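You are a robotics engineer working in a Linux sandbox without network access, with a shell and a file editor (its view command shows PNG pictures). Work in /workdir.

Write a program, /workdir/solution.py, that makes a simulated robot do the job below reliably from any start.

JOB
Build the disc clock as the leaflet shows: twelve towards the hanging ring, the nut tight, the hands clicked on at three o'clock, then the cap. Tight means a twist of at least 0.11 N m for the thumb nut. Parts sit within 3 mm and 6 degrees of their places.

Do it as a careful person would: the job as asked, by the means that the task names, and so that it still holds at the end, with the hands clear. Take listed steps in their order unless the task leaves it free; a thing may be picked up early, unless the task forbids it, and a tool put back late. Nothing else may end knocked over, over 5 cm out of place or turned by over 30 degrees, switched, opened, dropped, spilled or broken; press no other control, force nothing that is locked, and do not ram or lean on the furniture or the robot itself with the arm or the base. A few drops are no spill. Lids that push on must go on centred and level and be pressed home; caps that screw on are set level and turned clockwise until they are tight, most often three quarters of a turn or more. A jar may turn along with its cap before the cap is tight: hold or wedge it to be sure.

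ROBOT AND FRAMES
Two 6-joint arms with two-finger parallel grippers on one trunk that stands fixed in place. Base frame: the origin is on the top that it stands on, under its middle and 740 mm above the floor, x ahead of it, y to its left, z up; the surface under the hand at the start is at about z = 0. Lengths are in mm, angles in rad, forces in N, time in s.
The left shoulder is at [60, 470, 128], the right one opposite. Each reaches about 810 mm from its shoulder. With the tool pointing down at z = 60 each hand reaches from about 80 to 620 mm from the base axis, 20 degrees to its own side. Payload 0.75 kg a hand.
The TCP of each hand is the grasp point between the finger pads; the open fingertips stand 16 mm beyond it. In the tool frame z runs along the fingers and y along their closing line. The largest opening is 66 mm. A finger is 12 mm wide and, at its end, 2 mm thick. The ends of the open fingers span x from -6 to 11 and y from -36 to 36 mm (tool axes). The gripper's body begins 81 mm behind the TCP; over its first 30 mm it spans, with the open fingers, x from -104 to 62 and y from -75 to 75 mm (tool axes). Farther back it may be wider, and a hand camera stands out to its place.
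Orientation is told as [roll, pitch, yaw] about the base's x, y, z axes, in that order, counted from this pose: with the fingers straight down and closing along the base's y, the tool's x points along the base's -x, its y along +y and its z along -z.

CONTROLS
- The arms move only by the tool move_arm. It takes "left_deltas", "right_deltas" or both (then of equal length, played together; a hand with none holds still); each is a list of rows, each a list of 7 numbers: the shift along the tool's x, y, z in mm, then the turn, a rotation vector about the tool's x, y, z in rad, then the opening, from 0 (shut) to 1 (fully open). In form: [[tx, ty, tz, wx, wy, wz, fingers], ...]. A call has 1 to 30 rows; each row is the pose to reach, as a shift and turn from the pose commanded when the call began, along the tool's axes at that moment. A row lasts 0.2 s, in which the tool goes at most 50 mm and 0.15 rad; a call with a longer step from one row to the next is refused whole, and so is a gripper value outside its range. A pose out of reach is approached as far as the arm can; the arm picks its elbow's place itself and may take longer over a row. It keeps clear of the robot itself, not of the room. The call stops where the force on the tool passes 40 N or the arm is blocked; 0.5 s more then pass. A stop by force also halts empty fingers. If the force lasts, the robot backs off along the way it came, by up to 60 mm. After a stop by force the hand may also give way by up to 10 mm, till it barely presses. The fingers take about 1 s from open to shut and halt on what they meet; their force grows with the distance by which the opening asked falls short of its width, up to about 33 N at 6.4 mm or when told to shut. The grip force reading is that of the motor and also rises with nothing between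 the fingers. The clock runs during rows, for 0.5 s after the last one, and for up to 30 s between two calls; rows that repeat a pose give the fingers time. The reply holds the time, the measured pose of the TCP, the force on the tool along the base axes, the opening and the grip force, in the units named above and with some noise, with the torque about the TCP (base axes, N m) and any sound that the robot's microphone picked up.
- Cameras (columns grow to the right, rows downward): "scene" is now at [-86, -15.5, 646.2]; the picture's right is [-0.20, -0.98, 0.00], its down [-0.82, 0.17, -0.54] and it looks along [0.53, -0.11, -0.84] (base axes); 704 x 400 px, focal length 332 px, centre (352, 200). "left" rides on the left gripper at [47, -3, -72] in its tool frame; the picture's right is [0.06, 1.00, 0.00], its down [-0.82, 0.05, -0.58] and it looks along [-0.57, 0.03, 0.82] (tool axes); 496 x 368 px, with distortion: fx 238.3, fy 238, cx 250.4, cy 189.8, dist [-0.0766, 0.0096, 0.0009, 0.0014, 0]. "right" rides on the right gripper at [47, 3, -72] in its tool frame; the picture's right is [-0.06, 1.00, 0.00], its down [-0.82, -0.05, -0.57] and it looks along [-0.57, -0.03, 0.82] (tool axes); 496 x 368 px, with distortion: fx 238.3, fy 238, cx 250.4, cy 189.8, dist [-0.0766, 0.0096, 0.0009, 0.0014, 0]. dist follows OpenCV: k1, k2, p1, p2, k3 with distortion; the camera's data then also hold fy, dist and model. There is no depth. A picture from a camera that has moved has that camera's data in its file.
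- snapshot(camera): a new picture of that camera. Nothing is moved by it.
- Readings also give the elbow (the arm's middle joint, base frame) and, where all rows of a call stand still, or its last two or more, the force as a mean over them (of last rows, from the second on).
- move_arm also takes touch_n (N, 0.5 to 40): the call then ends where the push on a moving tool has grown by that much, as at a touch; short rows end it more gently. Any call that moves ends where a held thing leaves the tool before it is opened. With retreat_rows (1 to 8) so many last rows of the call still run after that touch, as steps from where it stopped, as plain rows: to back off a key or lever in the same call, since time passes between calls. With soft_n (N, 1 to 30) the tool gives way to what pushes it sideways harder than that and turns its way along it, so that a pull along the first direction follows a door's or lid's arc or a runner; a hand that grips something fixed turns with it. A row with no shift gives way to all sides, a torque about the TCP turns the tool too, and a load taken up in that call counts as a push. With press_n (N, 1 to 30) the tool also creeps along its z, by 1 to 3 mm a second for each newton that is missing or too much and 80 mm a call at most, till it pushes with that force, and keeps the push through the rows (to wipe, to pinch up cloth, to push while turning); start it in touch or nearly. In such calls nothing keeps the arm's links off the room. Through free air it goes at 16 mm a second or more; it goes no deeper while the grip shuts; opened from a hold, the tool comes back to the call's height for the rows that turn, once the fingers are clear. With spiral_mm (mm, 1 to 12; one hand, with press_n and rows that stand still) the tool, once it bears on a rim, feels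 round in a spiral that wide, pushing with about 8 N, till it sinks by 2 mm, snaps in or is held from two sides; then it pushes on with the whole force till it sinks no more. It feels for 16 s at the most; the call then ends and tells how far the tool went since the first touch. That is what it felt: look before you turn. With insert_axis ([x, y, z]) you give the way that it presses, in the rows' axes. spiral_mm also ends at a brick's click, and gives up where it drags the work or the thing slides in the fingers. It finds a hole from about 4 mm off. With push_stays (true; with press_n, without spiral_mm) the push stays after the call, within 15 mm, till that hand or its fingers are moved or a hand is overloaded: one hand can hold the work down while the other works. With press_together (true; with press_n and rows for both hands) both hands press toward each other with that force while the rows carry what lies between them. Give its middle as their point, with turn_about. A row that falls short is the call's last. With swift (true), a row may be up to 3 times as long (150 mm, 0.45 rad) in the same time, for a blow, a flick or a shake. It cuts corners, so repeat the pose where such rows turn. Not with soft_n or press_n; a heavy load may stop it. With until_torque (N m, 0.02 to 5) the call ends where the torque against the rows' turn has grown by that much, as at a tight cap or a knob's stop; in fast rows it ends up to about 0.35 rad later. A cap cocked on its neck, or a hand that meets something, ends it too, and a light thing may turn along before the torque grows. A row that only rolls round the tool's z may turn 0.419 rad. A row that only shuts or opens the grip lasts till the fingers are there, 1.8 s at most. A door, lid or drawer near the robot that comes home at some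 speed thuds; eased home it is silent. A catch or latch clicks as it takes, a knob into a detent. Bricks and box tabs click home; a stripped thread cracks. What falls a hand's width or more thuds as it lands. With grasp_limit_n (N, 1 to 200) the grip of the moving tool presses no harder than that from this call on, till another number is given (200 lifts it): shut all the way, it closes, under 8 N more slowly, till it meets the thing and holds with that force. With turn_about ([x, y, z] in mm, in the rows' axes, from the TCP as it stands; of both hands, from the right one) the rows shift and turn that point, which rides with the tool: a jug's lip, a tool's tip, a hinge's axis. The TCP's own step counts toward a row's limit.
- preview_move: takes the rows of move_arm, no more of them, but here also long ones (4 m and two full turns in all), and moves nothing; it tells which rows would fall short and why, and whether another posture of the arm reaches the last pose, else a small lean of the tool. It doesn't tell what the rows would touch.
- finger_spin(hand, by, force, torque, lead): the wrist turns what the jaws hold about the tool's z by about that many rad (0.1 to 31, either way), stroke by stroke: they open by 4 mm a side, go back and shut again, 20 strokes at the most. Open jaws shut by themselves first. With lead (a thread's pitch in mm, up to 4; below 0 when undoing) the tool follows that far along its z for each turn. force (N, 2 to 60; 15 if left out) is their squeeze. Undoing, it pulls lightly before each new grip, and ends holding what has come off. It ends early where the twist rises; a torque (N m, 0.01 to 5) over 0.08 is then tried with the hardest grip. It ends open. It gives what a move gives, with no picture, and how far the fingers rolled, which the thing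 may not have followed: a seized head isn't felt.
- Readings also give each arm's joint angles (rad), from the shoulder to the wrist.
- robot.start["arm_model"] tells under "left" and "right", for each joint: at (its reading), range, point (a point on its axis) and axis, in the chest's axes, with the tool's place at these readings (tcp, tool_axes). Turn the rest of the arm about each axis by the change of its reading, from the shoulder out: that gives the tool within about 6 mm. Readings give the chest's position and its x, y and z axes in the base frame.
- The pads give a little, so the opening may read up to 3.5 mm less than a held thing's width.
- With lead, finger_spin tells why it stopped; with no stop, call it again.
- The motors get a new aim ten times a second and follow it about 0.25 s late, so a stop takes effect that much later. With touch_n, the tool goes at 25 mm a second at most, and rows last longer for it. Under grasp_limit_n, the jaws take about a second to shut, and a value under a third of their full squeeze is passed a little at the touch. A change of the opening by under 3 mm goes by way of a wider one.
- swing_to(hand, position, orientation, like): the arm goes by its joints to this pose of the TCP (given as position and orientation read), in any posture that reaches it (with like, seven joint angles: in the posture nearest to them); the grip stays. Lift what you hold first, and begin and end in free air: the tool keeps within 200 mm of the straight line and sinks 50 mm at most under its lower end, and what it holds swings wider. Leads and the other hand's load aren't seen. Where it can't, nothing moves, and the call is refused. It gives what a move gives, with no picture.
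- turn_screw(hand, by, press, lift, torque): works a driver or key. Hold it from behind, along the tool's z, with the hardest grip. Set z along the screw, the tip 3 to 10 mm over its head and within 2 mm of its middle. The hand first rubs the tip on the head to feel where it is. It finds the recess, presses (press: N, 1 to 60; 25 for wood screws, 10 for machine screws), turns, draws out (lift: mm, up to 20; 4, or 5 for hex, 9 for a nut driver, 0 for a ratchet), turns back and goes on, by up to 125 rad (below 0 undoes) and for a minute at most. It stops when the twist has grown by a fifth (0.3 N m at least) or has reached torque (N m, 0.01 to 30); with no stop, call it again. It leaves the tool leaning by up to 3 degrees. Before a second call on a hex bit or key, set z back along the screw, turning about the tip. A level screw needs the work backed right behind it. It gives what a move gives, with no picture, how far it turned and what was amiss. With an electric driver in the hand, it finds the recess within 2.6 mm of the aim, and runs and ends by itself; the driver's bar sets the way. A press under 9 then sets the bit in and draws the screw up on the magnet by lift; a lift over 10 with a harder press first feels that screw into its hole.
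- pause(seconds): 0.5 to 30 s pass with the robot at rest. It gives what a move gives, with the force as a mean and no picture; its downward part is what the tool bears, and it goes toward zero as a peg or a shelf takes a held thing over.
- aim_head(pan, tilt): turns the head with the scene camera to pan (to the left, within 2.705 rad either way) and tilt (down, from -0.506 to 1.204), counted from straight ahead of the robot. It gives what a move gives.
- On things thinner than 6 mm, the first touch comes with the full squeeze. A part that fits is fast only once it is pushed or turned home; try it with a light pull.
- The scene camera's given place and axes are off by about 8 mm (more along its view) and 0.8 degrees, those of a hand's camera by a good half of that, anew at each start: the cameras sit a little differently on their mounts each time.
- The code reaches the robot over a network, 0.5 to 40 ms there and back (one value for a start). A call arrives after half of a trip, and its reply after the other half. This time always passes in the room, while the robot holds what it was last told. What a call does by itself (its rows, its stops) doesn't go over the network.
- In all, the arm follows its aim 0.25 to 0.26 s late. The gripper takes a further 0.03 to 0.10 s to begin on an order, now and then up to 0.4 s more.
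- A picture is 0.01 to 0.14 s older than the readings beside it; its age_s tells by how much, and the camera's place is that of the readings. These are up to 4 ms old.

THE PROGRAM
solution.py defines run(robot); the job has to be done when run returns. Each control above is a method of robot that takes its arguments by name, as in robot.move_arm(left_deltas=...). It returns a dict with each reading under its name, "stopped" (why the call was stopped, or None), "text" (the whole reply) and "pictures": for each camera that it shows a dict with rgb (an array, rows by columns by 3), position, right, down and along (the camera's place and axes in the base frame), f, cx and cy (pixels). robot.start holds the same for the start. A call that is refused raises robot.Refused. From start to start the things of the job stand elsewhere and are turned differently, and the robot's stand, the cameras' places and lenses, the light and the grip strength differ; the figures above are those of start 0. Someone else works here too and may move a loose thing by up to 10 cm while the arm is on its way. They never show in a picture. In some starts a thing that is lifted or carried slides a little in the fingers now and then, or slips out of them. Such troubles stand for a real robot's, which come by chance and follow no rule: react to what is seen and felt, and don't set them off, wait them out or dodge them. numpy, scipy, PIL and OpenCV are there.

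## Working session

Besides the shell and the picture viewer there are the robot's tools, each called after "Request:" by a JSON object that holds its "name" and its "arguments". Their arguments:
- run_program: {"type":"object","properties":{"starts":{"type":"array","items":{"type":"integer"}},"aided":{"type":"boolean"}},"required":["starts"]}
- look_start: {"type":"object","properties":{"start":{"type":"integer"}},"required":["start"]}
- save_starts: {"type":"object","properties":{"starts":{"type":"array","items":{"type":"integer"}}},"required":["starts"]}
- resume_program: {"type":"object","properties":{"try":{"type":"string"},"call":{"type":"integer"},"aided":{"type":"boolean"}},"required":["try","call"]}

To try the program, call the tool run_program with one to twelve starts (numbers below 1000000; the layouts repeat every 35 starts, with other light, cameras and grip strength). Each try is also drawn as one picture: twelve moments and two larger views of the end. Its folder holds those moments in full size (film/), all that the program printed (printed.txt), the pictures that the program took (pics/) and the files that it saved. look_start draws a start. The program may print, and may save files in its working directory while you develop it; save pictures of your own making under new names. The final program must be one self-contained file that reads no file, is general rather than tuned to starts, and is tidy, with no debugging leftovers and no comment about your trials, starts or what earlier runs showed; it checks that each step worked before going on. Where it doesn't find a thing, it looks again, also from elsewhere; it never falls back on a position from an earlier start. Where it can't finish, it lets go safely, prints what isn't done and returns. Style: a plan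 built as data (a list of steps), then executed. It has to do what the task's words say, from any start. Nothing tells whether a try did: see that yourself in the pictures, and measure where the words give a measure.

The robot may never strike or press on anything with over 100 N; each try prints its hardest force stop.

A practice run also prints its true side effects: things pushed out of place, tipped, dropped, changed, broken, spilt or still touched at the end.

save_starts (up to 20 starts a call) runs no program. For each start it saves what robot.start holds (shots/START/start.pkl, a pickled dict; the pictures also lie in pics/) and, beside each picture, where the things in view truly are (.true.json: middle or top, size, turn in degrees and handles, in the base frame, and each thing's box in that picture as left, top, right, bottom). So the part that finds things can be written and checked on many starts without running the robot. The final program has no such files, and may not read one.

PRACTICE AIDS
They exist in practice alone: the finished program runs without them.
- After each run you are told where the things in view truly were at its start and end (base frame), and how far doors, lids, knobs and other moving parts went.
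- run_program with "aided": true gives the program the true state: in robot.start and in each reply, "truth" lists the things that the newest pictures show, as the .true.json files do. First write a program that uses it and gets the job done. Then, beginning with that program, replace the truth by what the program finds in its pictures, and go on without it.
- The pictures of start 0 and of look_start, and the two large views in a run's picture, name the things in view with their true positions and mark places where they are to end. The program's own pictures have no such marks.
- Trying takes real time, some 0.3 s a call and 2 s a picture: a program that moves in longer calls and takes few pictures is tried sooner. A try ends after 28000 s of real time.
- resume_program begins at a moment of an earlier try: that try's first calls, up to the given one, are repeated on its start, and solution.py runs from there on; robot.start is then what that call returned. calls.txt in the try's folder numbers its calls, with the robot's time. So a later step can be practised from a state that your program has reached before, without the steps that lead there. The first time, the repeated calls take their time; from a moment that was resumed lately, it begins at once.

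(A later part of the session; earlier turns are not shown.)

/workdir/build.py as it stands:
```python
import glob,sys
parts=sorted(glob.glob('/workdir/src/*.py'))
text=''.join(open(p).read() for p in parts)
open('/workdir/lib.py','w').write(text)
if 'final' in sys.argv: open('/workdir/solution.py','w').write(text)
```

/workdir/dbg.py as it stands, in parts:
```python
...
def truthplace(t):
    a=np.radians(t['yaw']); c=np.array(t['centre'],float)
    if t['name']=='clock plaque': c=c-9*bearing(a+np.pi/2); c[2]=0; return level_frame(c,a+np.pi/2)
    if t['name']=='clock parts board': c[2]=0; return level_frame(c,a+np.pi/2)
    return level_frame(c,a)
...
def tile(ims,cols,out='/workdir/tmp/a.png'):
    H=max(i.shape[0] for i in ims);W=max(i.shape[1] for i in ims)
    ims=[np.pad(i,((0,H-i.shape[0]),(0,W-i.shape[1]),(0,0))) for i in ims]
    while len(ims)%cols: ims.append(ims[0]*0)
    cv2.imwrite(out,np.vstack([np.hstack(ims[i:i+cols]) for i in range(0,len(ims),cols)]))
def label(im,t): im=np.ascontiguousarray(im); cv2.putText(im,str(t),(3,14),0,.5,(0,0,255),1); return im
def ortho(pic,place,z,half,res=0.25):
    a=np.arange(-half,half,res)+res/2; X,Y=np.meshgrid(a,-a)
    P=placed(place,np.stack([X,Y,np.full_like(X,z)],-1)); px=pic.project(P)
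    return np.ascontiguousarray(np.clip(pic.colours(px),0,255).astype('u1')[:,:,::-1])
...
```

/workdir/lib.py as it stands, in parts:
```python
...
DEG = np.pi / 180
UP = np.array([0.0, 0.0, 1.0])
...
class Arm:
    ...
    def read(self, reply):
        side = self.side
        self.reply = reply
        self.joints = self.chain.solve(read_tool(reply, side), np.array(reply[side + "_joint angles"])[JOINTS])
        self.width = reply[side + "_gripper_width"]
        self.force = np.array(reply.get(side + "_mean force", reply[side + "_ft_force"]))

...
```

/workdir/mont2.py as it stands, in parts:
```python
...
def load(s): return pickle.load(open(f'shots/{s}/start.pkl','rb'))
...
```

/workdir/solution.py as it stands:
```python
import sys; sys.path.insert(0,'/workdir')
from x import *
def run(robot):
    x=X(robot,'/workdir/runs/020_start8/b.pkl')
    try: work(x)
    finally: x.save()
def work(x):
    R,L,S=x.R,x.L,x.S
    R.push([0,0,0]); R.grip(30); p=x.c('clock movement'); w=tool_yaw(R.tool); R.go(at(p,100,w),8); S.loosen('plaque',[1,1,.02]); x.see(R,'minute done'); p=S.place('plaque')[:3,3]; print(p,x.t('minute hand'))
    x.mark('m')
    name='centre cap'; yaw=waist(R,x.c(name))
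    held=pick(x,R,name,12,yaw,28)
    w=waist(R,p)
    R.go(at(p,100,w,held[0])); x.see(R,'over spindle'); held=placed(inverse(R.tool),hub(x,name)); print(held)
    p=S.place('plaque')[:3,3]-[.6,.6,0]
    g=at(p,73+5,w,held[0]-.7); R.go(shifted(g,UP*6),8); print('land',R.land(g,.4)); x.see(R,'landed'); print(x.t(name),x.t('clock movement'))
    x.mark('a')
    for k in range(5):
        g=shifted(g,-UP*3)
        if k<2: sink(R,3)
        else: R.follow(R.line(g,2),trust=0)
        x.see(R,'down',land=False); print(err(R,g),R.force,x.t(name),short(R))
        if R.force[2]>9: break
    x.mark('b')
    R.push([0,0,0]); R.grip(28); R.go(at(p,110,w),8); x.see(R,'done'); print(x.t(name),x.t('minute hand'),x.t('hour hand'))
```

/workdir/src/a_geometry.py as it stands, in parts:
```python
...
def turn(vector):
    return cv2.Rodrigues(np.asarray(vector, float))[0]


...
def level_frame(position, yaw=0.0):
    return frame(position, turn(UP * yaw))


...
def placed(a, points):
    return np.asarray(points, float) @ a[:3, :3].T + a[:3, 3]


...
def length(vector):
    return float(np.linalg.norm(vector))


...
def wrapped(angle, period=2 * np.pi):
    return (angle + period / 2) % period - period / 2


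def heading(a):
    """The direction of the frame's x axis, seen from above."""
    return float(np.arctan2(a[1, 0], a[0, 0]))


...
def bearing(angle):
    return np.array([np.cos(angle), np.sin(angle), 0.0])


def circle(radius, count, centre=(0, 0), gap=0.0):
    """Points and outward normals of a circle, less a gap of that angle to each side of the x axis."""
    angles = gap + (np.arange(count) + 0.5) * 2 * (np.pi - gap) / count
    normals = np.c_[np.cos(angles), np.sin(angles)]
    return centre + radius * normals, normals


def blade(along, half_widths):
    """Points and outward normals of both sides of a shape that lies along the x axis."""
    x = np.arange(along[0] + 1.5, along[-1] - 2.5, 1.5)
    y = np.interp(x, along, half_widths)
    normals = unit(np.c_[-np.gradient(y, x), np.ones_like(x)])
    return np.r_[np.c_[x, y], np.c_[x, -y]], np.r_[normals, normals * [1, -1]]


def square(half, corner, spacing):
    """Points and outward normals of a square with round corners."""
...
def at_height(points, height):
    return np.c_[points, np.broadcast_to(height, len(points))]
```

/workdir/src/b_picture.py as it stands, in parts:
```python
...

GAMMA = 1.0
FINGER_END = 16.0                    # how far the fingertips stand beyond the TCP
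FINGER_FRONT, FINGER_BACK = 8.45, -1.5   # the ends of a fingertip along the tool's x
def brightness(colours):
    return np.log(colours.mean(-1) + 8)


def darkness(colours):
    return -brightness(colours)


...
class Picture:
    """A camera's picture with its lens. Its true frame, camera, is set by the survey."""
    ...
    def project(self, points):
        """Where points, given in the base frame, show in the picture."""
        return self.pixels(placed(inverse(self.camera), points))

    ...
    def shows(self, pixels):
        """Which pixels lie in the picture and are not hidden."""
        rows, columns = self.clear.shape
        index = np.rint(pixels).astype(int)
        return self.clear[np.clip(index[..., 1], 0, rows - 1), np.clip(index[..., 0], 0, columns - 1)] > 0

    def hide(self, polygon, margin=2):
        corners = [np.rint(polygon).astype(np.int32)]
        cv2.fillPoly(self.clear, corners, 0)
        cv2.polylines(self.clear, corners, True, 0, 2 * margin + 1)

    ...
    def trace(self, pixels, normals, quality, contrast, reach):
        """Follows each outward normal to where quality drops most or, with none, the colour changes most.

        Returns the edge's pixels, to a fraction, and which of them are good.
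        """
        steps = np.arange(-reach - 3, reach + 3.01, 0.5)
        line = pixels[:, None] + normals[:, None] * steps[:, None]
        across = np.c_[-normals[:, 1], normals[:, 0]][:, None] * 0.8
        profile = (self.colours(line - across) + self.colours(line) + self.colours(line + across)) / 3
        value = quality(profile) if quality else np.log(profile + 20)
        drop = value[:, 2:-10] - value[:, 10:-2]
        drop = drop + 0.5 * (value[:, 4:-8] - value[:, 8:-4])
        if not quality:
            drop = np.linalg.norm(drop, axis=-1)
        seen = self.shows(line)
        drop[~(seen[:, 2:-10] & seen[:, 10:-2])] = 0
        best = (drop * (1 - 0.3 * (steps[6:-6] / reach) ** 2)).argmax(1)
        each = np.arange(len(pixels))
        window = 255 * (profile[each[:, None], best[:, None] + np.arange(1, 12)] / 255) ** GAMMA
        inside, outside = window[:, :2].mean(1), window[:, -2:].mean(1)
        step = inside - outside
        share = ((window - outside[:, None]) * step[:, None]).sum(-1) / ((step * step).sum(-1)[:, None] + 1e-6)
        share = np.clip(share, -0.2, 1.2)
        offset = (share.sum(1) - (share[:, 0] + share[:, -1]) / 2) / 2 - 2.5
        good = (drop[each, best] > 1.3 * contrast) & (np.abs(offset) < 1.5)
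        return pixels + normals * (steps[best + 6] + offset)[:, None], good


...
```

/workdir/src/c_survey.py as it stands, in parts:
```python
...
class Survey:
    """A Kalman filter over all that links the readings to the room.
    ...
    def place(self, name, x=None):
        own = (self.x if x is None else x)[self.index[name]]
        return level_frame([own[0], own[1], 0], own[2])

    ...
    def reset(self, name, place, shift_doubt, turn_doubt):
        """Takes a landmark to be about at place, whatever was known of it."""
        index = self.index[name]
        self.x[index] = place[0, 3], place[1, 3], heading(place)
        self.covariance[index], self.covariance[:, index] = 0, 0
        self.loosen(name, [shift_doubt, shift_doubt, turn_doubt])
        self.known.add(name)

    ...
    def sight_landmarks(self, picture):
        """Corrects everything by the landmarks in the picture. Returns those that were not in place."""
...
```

View /workdir/tmp/a.png

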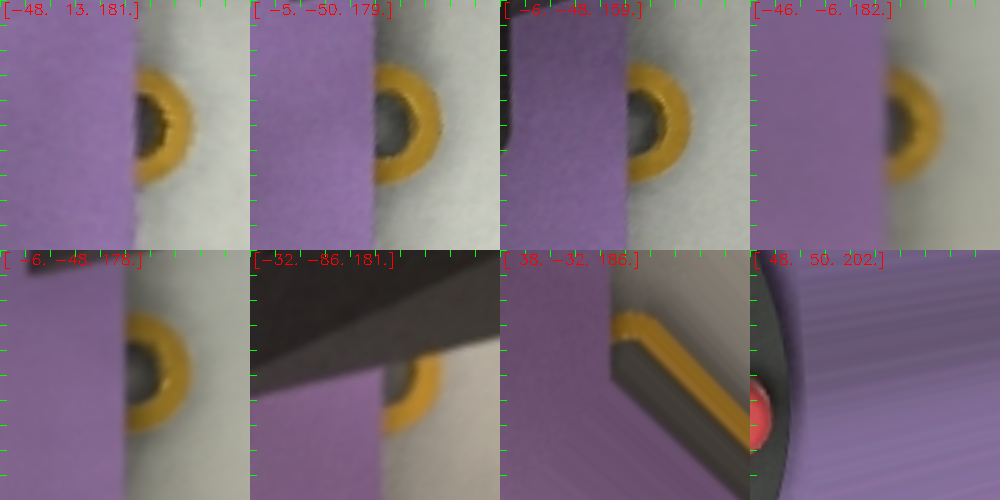

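```bash
cd /workdir && python3 - <<'E'
p='/workdir/src/b_picture.py'; s=open(p).read()
s=s.replace("window = 255 * (profile[each[:, None], best[:, None] + np.arange(1, 12)] / 255) ** GAMMA","window = profile[each[:, None], best[:, None] + np.arange(1, 12)]").replace("GAMMA = 1.0\n","")
s+='''

class Probe:
    """Pairs of spots just inside and outside a thing's outline, for finding it roughly.

    The thing exceeds its surroundings in one of the qualities, by contrast or more.
    """

    def __init__(self, shapes, heights, gaps, qualities, contrast, period=0.0):
        points, normals = (np.vstack(arrays) for arrays in zip(*shapes))
        self.inside, self.outside = points - gaps[0] * normals, points + gaps[1] * normals
        self.heights = np.broadcast_to(heights, len(points))
        self.qualities, self.contrast = qualities, contrast
        self.extent = np.linalg.norm(self.outside, axis=1).max()
        self.cell = sum(gaps) / 4
        self.yaws = np.linspace(0, period, int(period * self.extent / (2 * self.cell)) + 1, endpoint=False)

    def votes(self, inside, outside):
        return np.nan_to_num(np.clip((inside - outside).max(-1) / self.contrast, -1, 1))

    def sample(self, picture, points):
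        pixels = picture.project(points)
        colours = picture.colours(pixels)
        values = np.stack([quality(colours) for quality in self.qualities], -1)
        values[~picture.shows(pixels)] = np.nan
        return values

    def score(self, picture, place):
        """From -1 to 1: how well the thing shows at place."""
        return float(self.votes(*(self.sample(picture, placed(place, at_height(spots, self.heights)))
                                  for spots in (self.inside, self.outside))).mean())

    def search(self, picture, low, high, ground, yaws=None, count=6):
        """The best scores and places with x and y between low and high."""
        pad = int(self.extent / self.cell) + 2
        size = ((np.array(high) - low) / self.cell).astype(int) + 1
        grid = np.stack(np.meshgrid(*(low[k] + self.cell * np.arange(-pad, size[k] + pad) for k in (0, 1)),
                                    [ground], indexing="ij"), -1)[:, :, 0]
        views = {height: self.sample(picture, grid + height * UP) for height in set(self.heights)}
        best, best_yaw = np.full(size, -1.0), np.zeros(size)
        for yaw in self.yaws if yaws is None else yaws:
            corners = [pad + np.rint(spots @ turn(UP * yaw)[:2, :2].T / self.cell).astype(int)
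                       for spots in (self.inside, self.outside)]
            total = sum(self.votes(*(views[height][i:i + size[0], j:j + size[1]] for i, j in pair))
                        for height, *pair in zip(self.heights, *corners)) / len(self.heights)
            total = cv2.blur(total, (3, 3))
            best_yaw[total > best] = yaw
            best = np.maximum(best, total)
        found = []
        for _ in range(count):
            i, j = np.unravel_index(best.argmax(), size)
            found.append((float(best[i, j]), level_frame(grid[pad + i, pad + j], best_yaw[i, j])))
            best[max(0, i - pad // 2):i + pad // 2 + 1, max(0, j - pad // 2):j + pad // 2 + 1] = -1
        return found
'''
open(p,'w').write(s)
E
python3 build.py
cat > t5.py <<'E'
import sys
from dbg import *
def tframe(t):
    n=t['name']; a=np.radians(t['yaw']); c=np.array(t['centre'],float); c[2]=t['foot_top_z'][0]
    if n=='hour hand': c-=14.5*bearing(a)
    if n=='minute hand': a+=np.pi/2; c-=24.7*bearing(a)
    if n in('painted dial','clock plaque','clock leaflet'): a+=np.pi/2
    if n=='clock plaque': c-=9*bearing(a)
    return level_frame(c,a)
def sparse(sh,k): return sh[0][::k],sh[1][::k]
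hs=np.arange(20,160,30.)
foot=np.linspace(-200,200,14)
leaf=(np.r_[np.c_[np.full(14,-96),foot],np.c_[-96+hs*96/265,np.full(5,210)],np.c_[-96+hs*96/265,np.full(5,-210)]],np.r_[[[-1,0]]*14,[[0,1]]*5,[[0,-1]]*5])
PR={'clock plaque':(Probe([square(75,22,18)],12,(8,10),[purpleness],.12,np.pi/2),0,np.pi/2),
'clock parts board':(Probe([square(105,5,25)],6,(8,8),[warmth],.15,np.pi/2),0,np.pi/2),
'clock leaflet':(Probe([leaf],np.r_[np.zeros(14),hs,hs],(5,7),[brightness],.12),0,2*np.pi),
'painted dial':(Probe([circle(60,24)],0,(4,7),[darkness],.5),30,0),
'clock movement':(Probe([square(28,3,11)],8,(7,9),[darkness],.6,np.pi/2),4,np.pi/2),
'rubber spacer':(Probe([circle(16,16)],4,(5,6),[darkness],.3),4,0),
'brass washer':(Probe([circle(12.5,12)],2,(3.5,4.5),[yellowness],.15),15,0),
'thumb nut':(Probe([circle(12,12)],7,(3.5,5),[coolness,lambda c:.6*darkness(c)],.18),9,0),
'hour hand':(Probe([circle(7.5,6,gap=.8),sparse(blade([7.5,25,36],[2.4,5,0]),3)],7,(2.5,5),[coolness,lambda c:brightness(c)],.15,2*np.pi),15,2*np.pi),
'minute hand':(Probe([circle(7.5,6,gap=.8),sparse(blade([7.5,38,55],[2.3,3.6,0]),4)],7,(2.5,5),[yellowness],.12,2*np.pi),15,2*np.pi),
'centre cap':(Probe([circle(6.5,10)],7,(3,6),[redness],.3),9,0)}
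if __name__=='__main__':
 for n in PR:
  if len(sys.argv)>1 and not any(a in n for a in sys.argv[1:]): continue
  pr,z,per=PR[n]; out=[]; t0=time.time()
  for s in range(35):
    st=pickle.load(open(f'shots/{s}/start.pkl','rb')); p=Picture('scene',st['pictures']['scene'])
    import json; T={t['name']:t for t in (lambda j:j if isinstance(j,list) else j['things'])(json.load(open(f'shots/{s}/pics/000_scene.true.json')))}
    if n not in T: continue
    g=tframe(T[n]); L=tframe(T['clock leaflet']) if 'clock leaflet' in T else level_frame([390,20,0]); L[2,3]=0
    if n!='clock leaflet': p.hide(p.project(placed(L,[[-96,-210,0],[-96,210,0],[0,210,265],[0,-210,265]])))
    big=n in('clock plaque','clock parts board','painted dial')
    r=pr.search(p,(250,-300),(560,300),0,np.arange(-.3,.31,.03)) if n=='clock leaflet' else pr.search(p,(-20,-480),(450,400 if big else 150),z)
    d=[length((f[:3,3]-g[:3,3])[:2]) for _,f in r]; k=int(np.argmin(d))
    out.append(f"{s}:{'#%d '%k if k else ''}{'MISS ' if d[k]>25 else ''}{r[k][0]:.2f}/{r[1 if k==0 else 0][0]:.2f}"+(f" y{wrapped(heading(r[k][1])-heading(g),per)/DEG:.0f}" if per and abs(wrapped(heading(r[k][1])-heading(g),per))>.12 else ''))
  print(n,round((time.time()-t0)/35,2),' '.join(out))
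E
python3 t5.py
```

```text
clock plaque 0.04 0:0.77/0.34 1:1.00/0.34 2:1.00/0.33 3:0.98/0.32 4:1.00/0.33 5:0.98/0.33 6:1.00/0.35 7:0.99/0.34 8:0.99/0.33 9:0.97/0.33 10:0.99/0.34 11:1.00/0.34 12:0.84/0.34 13:1.00/0.32 14:0.73/0.30 15:0.98/0.33 16:0.98/0.33 17:0.99/0.33 18:0.99/0.33 19:1.00/0.32 20:1.00/0.33 21:1.00/0.34 22:0.99/0.32 23:1.00/0.35 24:0.98/0.33 25:1.00/0.33 26:1.00/0.33 27:1.00/0.32 28:0.98/0.29 29:0.99/0.36 30:0.96/0.34 31:0.99/0.32 32:1.00/0.36 33:0.99/0.33 34:0.98/0.32
clock parts board 0.08 0:MISS 0.81/0.38 1:0.99/0.42 2:0.95/0.42 3:0.90/0.40 4:0.83/0.41 5:0.97/0.38 6:0.99/0.40 7:0.94/0.41 8:0.93/0.43 9:0.92/0.41 10:0.89/0.38 11:0.93/0.42 12:0.94/0.40 13:0.98/0.42 14:0.97/0.42 15:0.94/0.41 16:0.94/0.38 17:0.98/0.47 18:0.85/0.40 19:0.97/0.45 20:0.92/0.40 21:0.98/0.45 22:0.93/0.43 23:0.98/0.41 24:0.95/0.40 25:0.97/0.44 26:0.94/0.46 27:0.96/0.49 28:0.93/0.45 29:0.93/0.41 30:0.87/0.40 31:0.97/0.45 32:0.94/0.43 33:0.90/0.43 34:0.96/0.40
clock leaflet 0.08 0:MISS 0.87/0.55 1:0.77/0.46 2:0.93/0.54 3:0.97/0.52 4:0.98/0.54 5:0.98/0.63 6:0.94/0.54 7:0.95/0.64 8:0.91/0.48 9:0.87/0.48 10:0.87/0.48 11:0.73/0.57 12:0.91/0.50 13:0.70/0.53 14:0.96/0.47 15:0.96/0.48 16:0.71/0.48 17:0.69/0.50 19:0.89/0.50 20:0.94/0.52 21:0.69/0.50 22:0.76/0.54 23:0.94/0.53 24:0.94/0.57 25:0.80/0.50 26:0.85/0.55 27:0.82/0.51 28:0.96/0.52 29:0.75/0.49 30:0.93/0.58 31:0.89/0.55 32:0.86/0.52 33:0.80/0.49 34:MISS 0.67/0.51
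painted dial 0.01 0:#5 0.29/0.66 1:0.77/0.38 2:0.81/0.40 3:0.76/0.42 4:0.78/0.38 5:0.80/0.39 6:0.86/0.43 7:0.78/0.36 8:0.78/0.45 9:0.82/0.43 10:0.78/0.40 11:0.81/0.41 12:0.82/0.40 13:0.80/0.37 14:0.74/0.43 15:0.83/0.42 16:0.78/0.41 17:0.75/0.37 18:0.75/0.40 19:0.78/0.38 20:0.76/0.37 21:0.74/0.37 22:0.73/0.37 23:0.81/0.42 24:0.76/0.40 25:0.84/0.40 26:0.78/0.39 27:0.77/0.39 28:0.81/0.36 29:0.73/0.37 30:0.82/0.40 31:0.69/0.41 32:0.85/0.37 33:0.79/0.36 34:0.72/0.37
clock movement 0.02 0:MISS 0.70/0.43 1:0.86/0.48 2:#4 0.38/0.80 y-24 3:0.80/0.50 4:0.88/0.44 y-8 5:0.94/0.46 6:0.91/0.51 7:0.91/0.48 8:0.87/0.49 9:0.88/0.48 10:0.98/0.48 11:0.91/0.52 y-9 12:MISS 0.91/0.47 y-9 13:0.97/0.43 14:0.88/0.51 15:0.89/0.50 16:0.95/0.50 y-9 17:0.91/0.49 18:0.91/0.47 19:0.95/0.47 20:#1 0.49/0.87 y-16 21:0.93/0.49 22:0.85/0.46 23:0.94/0.49 24:0.86/0.44 y-8 25:0.94/0.49 26:0.88/0.46 27:0.93/0.45 28:0.92/0.46 29:0.95/0.48 30:0.84/0.47 31:0.91/0.44 32:0.81/0.48 33:0.86/0.45 y8 34:0.95/0.46
rubber spacer 0.01 0:MISS 1.00/0.88 1:#1 0.85/0.86 2:0.96/0.88 3:0.98/0.85 4:1.00/0.82 5:1.00/0.84 6:1.00/0.81 7:1.00/0.77 8:1.00/0.78 9:1.00/0.86 10:1.00/0.82 11:1.00/0.81 12:#1 0.70/0.82 13:1.00/0.68 14:0.99/0.83 15:1.00/0.71 16:1.00/0.82 17:0.95/0.79 18:0.92/0.77 19:1.00/0.84 20:1.00/0.71 21:1.00/0.73 22:1.00/0.81 23:0.99/0.86 24:1.00/0.86 25:0.98/0.74 26:1.00/0.71 27:1.00/0.84 28:0.96/0.78 29:0.98/0.77 30:0.99/0.92 31:1.00/0.75 32:0.93/0.83 33:1.00/0.79 34:0.99/0.84
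brass washer 0.01 0:MISS 1.00/0.92 1:1.00/0.94 2:1.00/0.81 3:1.00/0.90 4:1.00/0.88 5:0.99/0.93 6:0.99/0.88 7:0.99/0.90 8:0.99/0.88 9:1.00/0.89 10:0.99/0.86 11:0.99/0.86 12:0.99/0.90 13:0.99/0.78 14:1.00/0.90 15:1.00/0.92 16:1.00/0.93 17:1.00/0.84 18:1.00/0.87 19:1.00/0.85 20:0.99/0.88 21:1.00/0.91 22:1.00/0.87 23:1.00/0.81 24:0.99/0.94 25:0.99/0.95 26:0.99/0.91 27:1.00/0.86 28:1.00/0.96 29:1.00/0.85 30:0.99/0.87 31:0.99/0.87 32:1.00/0.84 33:1.00/0.83 34:#4 0.53/0.99
thumb nut 0.05 0:MISS 1.00/0.95 1:MISS 0.89/0.85 2:1.00/0.94 3:0.96/0.87 4:0.99/0.96 5:#3 0.78/0.95 6:#1 MISS 0.81/0.88 7:0.99/0.83 8:0.98/0.88 9:1.00/0.89 10:#1 0.99/0.99 11:0.98/0.92 12:0.98/0.95 13:0.99/0.86 14:1.00/0.92 15:0.99/0.84 16:#4 0.76/0.99 17:0.99/0.90 18:0.95/0.92 19:0.99/0.89 20:0.99/0.79 21:#1 MISS 0.84/0.85 22:0.98/0.89 23:#4 MISS 0.67/0.94 24:#1 MISS 0.80/0.87 25:#4 MISS 0.80/0.93 26:0.99/0.88 27:MISS 0.88/0.87 28:0.97/0.86 29:0.99/0.91 30:1.00/0.87 31:0.98/0.84 32:MISS 0.84/0.81 33:0.99/0.89 34:0.97/0.96
hour hand 4.51 0:0.99/0.97 1:0.99/0.87 2:0.99/0.97 3:1.00/0.96 4:0.99/0.92 5:1.00/0.96 6:0.99/0.96 7:1.00/0.95 8:1.00/0.96 9:0.99/0.93 10:0.98/0.95 11:0.99/0.96 12:0.99/0.95 13:1.00/0.94 14:0.99/0.93 15:1.00/0.90 16:1.00/0.95 17:0.97/0.88 18:0.99/0.94 19:1.00/0.91 20:1.00/0.96 21:0.99/0.94 22:0.99/0.95 23:1.00/0.94 24:0.99/0.91 25:0.99/0.94 26:0.99/0.98 27:0.98/0.94 28:1.00/0.96 29:0.99/0.94 30:0.99/0.92 31:0.99/0.95 32:1.00/0.96 33:0.98/0.93 34:#1 0.93/0.98 y-180
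minute hand 0.38 0:0.98/0.95 1:0.97/0.89 2:0.96/0.90 3:0.97/0.94 4:0.95/0.89 5:0.97/0.94 6:0.95/0.91 7:0.97/0.94 8:0.97/0.95 9:0.96/0.92 10:0.96/0.90 11:0.97/0.90 12:#4 0.59/0.96 13:0.96/0.92 14:0.97/0.92 15:#5 0.60/0.98 16:0.97/0.94 17:0.95/0.92 18:0.96/0.92 19:0.97/0.90 20:0.97/0.94 21:0.97/0.91 22:0.97/0.93 23:0.97/0.93 24:0.97/0.92 25:0.97/0.91 26:0.96/0.92 27:0.97/0.92 28:0.97/0.96 29:0.97/0.92 30:0.97/0.93 31:0.97/0.95 32:0.97/0.91 33:0.95/0.93 34:0.97/0.90
centre cap 0.01 0:#1 0.50/0.99 1:0.98/0.47 2:#2 0.32/0.99 3:0.99/0.41 4:#5 0.28/0.99 5:0.98/0.38 7:#3 0.29/0.99 8:#1 0.39/0.99 9:#1 0.52/0.99 10:0.99/0.31 11:0.99/0.34 12:0.99/0.38 13:0.99/0.32 14:#1 0.39/0.99 15:0.99/0.36 16:#3 0.29/0.99 18:0.99/0.43 19:#1 0.41/0.98 20:1.00/0.33 21:0.99/0.33 23:1.00/0.34 24:1.00/0.35 25:0.99/0.54 28:0.99/0.36 30:#1 0.43/0.99 32:0.99/0.41 33:0.99/0.41 34:0.99/0.32
```

```bash
cd /workdir && cat > t6.py <<'E'
from t5 import *
import json
D={}
for s in range(35):
    st=pickle.load(open(f'shots/{s}/start.pkl','rb')); p=Picture('scene',st['pictures']['scene'])
    T={t['name']:t for t in json.load(open(f'shots/{s}/pics/000_scene.true.json'))} if isinstance(json.load(open(f'shots/{s}/pics/000_scene.true.json')),list) else {t['name']:t for t in json.load(open(f'shots/{s}/pics/000_scene.true.json'))['things']}
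    S=Survey(st)
    S.reset('plaque',truthplace(T['clock plaque']),.4,.3*DEG); S.reset('board',truthplace(T['clock parts board']),.4,.2*DEG)
    m=S.sight_landmarks(p); print(s,m,p.landmarks,S.x[S.index['scene']][:3],S.x[S.index['scene']][3:]/DEG)
    D[s]=(p,T)
pickle.dump(D,open('tmp/scenes.pkl','wb'))
E
python3 t6.py
```

```text
0 [] {'board': 161, 'plaque': 135} [ -9.11   0.93 -12.34] [-0.67  0.93 -0.3 ]
1 [] {'board': 115, 'plaque': 140} [-3.31  4.61  7.49] [0.09 0.18 0.12]
2 [] {'board': 86, 'plaque': 116} [-6.18  4.43  2.91] [ 0.15  0.68 -0.26]
3 [] {'board': 114, 'plaque': 139} [ 3.81  4.91 -6.9 ] [-0.08 -0.25 -0.47]
4 [] {'board': 120, 'plaque': 138} [-1.29  3.61 -3.02] [ 0.15  0.82 -0.86]
5 [] {'board': 155, 'plaque': 132} [-6.33  4.5  -2.94] [-0.19  0.13 -0.76]
6 [] {'board': 145, 'plaque': 140} [ 1.03  7.46 -1.34] [ 0.43 -0.33 -0.87]
7 [] {'board': 121, 'plaque': 138} [  7.9    9.67 -13.44] [-0.63 -0.4  -0.55]
8 [] {'board': 152, 'plaque': 128} [-2.75  0.44 -4.1 ] [-0.53 -0.46 -0.14]
9 [] {'board': 118, 'plaque': 136} [ 13.29   4.53 -20.85] [ 0.09 -0.34  0.09]
10 [] {'board': 119, 'plaque': 139} [0.37 1.75 1.69] [-0.45  0.1  -0.16]
11 [] {'board': 118, 'plaque': 140} [-3.89  8.83 12.44] [-0.58  0.01 -0.56]
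12 [] {'board': 123, 'plaque': 140} [-11.86   4.2    7.72] [-0.71  0.76 -0.29]
13 [] {'board': 148, 'plaque': 138} [-2.67  0.83  5.73] [ 0.34 -0.09  0.35]
14 [] {'board': 139, 'plaque': 120} [-5.12  0.48 -7.91] [0.14 0.38 1.07]
15 [] {'board': 144, 'plaque': 140} [-6.74  7.55 -3.64] [ 0.05  0.74 -0.67]
16 [] {'board': 114, 'plaque': 135} [-3.25  8.59 -5.34] [0.13 0.63 0.16]
17 [] {'board': 131, 'plaque': 137} [-6.72  7.08 14.9 ] [-0.12 -0.23 -0.62]
18 [] {'board': 141, 'plaque': 117} [  1.    -5.13 -11.82] [-0.59 -0.36 -0.07]
19 [] {'board': 113, 'plaque': 138} [-1.23  1.57  3.26] [-0.1   0.48  0.01]
20 [] {'board': 118, 'plaque': 133} [ 0.12 10.79 -6.14] [ 0.27 -0.06  0.82]
21 [] {'board': 118, 'plaque': 133} [-8.8   4.58 18.96] [-0.35  0.3  -0.05]
22 [] {'board': 79, 'plaque': 121} [-8.79  3.02 17.67] [ 0.08 -0.21 -0.25]
23 [] {'board': 154, 'plaque': 139} [ 0.12 10.99 -5.56] [-0.66 -0.01 -1.03]
24 [] {'board': 119, 'plaque': 133} [ 11.59   7.66 -17.12] [-0.2  -0.04 -0.38]
25 [] {'board': 148, 'plaque': 139} [-9.97  1.91  8.2 ] [-0.64 -0.13 -0.32]
26 [] {'board': 142, 'plaque': 140} [-1.69  6.07  2.65] [-0.   0.1 -0. ]
27 [] {'board': 93, 'plaque': 124} [ 0.8  -0.14 -1.61] [-0.29 -0.43 -0.54]
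28 [] {'board': 158, 'plaque': 120} [  3.99   0.91 -11.25] [-0.27 -0.64 -0.49]
29 [] {'board': 110, 'plaque': 136} [-3.23  3.52  5.63] [-0.53 -0.13 -0.1 ]
30 [] {'board': 126, 'plaque': 140} [  7.68   3.68 -13.1 ] [0.06 0.49 0.05]
31 [] {'board': 126, 'plaque': 135} [-3.28  0.47 -5.58] [-0.27  0.74  0.72]
32 [] {'board': 152, 'plaque': 123} [-7.85  2.28  7.75] [-0.76 -0.48 -0.11]
33 [] {'board': 143, 'plaque': 140} [-1.97  1.62  4.9 ] [-0.64 -0.18  0.46]
34 [] {'board': 130, 'plaque': 138} [-10.88  -2.27  20.9 ] [-0.31  0.02 -0.88]
```

```bash
cd /workdir && cat > t7.py <<'E'
from t5 import *
from collections import Counter
D=pickle.load(open('tmp/scenes.pkl','rb'))
def blue(c): return np.log((c[...,2]+10))
def paleness(c): return np.log(c.min(-1)+15)
PR.update({
'rubber spacer':(Probe([circle(16,16)],4,(5,6),[darkness],.5),4,0),
'brass washer':(Probe([circle(12.5,12)],2,(3.5,4.5),[yellowness],.3),15,0),
'thumb nut':(Probe([circle(12,12)],8,(3.5,5),[coolness,lambda c:.7*darkness(c)],.3),9,0),
'hour hand':(Probe([circle(7.5,6,gap=.8),sparse(blade([7.5,25,36],[2.4,5,0]),3)],7,(2.5,5),[paleness],.4,2*np.pi),15,2*np.pi),
'minute hand':(Probe([circle(7.5,6,gap=.8),sparse(blade([7.5,38,55],[2.3,3.6,0]),4)],7,(2.5,5),[yellowness],.25,2*np.pi),15,2*np.pi)})
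order=['clock movement','rubber spacer','painted dial','brass washer','thumb nut','hour hand','minute hand','centre cap']
for n in order:
  if len(sys.argv)>1 and not any(a in n for a in sys.argv[1:]): continue
  pr,z,per=PR[n]; out=[]; t0=time.time(); E=[]
  for s,(p,T) in D.items():
    if n not in T: continue
    p.clear[3:-3,3:-3]=1
    g=tframe(T[n]); L=tframe(T['clock leaflet']) if 'clock leaflet' in T else level_frame([390,20,0]); L[2,3]=0
    p.hide(p.project(placed(L,[[-96,-210,0],[-96,210,0],[0,210,265],[0,-210,265]])))
    r=pr.search(p,(-20,-480),(450,400 if 'dial' in n else 130),z,count=8)
    def what(f):
        d={m:length((f[:3,3]-tframe(t)[:3,3])[:2]) for m,t in T.items()}; m=min(d,key=d.get); return m if d[m]<(35 if 'move' in m else 20) else str(f[:2,3].round().astype(int))
    r=[(a,f,what(f)) for a,f in r]; r=[q for q in r if q[2] not in order[:order.index(n)]]
    me=[q for q in r if q[2]==n]; ot=[q for q in r if q[2]!=n]
    if me: E.append((me[0][0],length((me[0][1]-g)[:2,3]),abs(wrapped(heading(me[0][1])-heading(g),per))/DEG if per else 0,ot[0][0] if ot else 0))
    if not me or ot and me[0][0]<ot[0][0]+.12: out.append(f"{s}:{me[0][0] if me else -1:.2f}/{ot[0][0]:.2f} {ot[0][2]};")
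  E=np.array(E); print(n,round((time.time()-t0)/35,2),'min',E[:,0].min().round(2),'med',np.median(E,0),'max',E.max(0),' '.join(out))
E
python3 t7.py
```

```text
clock movement 0.02 min 0.77 med [0.92 3.16 3.   0.47] max [0.97 7.28 9.   0.51] 
rubber spacer 0.01 min 0.68 med [0.92 4.26 0.   0.58] max [0.98 6.17 0.   0.78] 1:0.68/0.67 brass washer; 12:0.68/0.67 brass washer;
painted dial 0.02 min 0.71 med [0.79 1.6  0.   0.39] max [0.87 3.05 0.   0.45] 
brass washer 0.01 min 0.7 med [0.89 1.   0.   0.67] max [0.97 2.24 0.   0.84] 5:0.79/0.77 [130  18]; 8:0.72/0.66 minute hand; 12:0.70/0.67 minute hand; 15:0.80/0.69 minute hand; 24:0.93/0.82 [116  14]; 25:0.89/0.77 [176 -28]; 26:0.71/0.59 [222  34]; 28:0.85/0.84 [126 -44];
thumb nut 0.05 min 0.6 med [0.84 1.38 0.   0.65] max [0.97 6.28 0.   0.77] 1:-1.00/0.65 [-20  34]; 3:0.78/0.68 [-20  36]; 5:0.60/0.61 [29 32]; 6:-1.00/0.62 [-20  30]; 15:0.80/0.70 [-20  36]; 16:0.61/0.58 [ 35 -25]; 18:0.81/0.77 [-20  36]; 21:-1.00/0.71 [133  81]; 23:-1.00/0.67 [-20  36]; 24:-1.00/0.60 [-16  38]; 25:-1.00/0.65 [-18  36]; 27:-1.00/0.60 [ 35 -23]; 32:-1.00/0.60 [-20  36];
hour hand 0.23 min 0.74 med [0.9  1.46 0.   0.73] max [0.94 3.25 5.   0.8 ] 2:0.84/0.74 [  81 -261]; 10:0.82/0.71 [ 145 -193]; 26:0.88/0.77 [ 138 -156]; 27:0.74/0.67 [  87 -253];
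minute hand 0.37 min 0.8 med [0.91 2.09 0.   0.81] max [0.96 3.76 5.   0.87] 0:0.96/0.87 [ 164 -174]; 2:0.82/0.72 [ 108 -180]; 3:0.91/0.81 [ 164 -124]; 4:0.88/0.78 [ 162 -126]; 5:0.91/0.82 [ 164 -126]; 6:0.87/0.79 [ 160 -124]; 7:0.91/0.80 [ 171 -124]; 8:0.87/0.79 [ 164 -124]; 10:0.90/0.79 [ 179 -116]; 11:0.86/0.74 [ 164 -124]; 12:0.86/0.78 [ 160 -174]; 13:0.91/0.82 [ 166 -126]; 14:0.92/0.81 [ 152 -114]; 15:0.90/0.82 [ 164 -124]; 16:0.92/0.82 [ 166 -124]; 17:0.89/0.79 [166 -75]; 18:0.89/0.78 [ 104 -120]; 19:0.94/0.82 [ 166 -126]; 20:0.92/0.84 [ 164 -126]; 21:0.91/0.82 [164 -75]; 22:0.89/0.79 [ 164 -174]; 23:0.92/0.82 [ 113 -124]; 24:0.91/0.82 [ 164 -126]; 25:0.87/0.76 [ 162 -124]; 26:0.80/0.72 [162 -75]; 28:0.93/0.85 [ 162 -174]; 29:0.86/0.77 [ 166 -126]; 30:0.95/0.85 [ 164 -124]; 31:0.91/0.83 [166 -75]; 32:0.92/0.82 [ 162 -124]; 33:0.91/0.81 [ 166 -109]; 34:0.95/0.85 [ 115 -124];
centre cap 0.01 min 0.98 med [0.99 1.09 0.   0.32] max [1.   2.55 0.   0.37] 
```

```bash
cd /workdir && cat > t8.py <<'E'
from t5 import *
D=pickle.load(open('tmp/scenes.pkl','rb'))
ims=[]
for s,(p,T) in D.items():
    ims.append(label(ortho(p,level_frame(tframe(T['thumb nut'])[:3,3]*[1,1,0]),17,35,.4),s))
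tile(ims,9)
E
python3 t8.py
```

```text
(no output)
```

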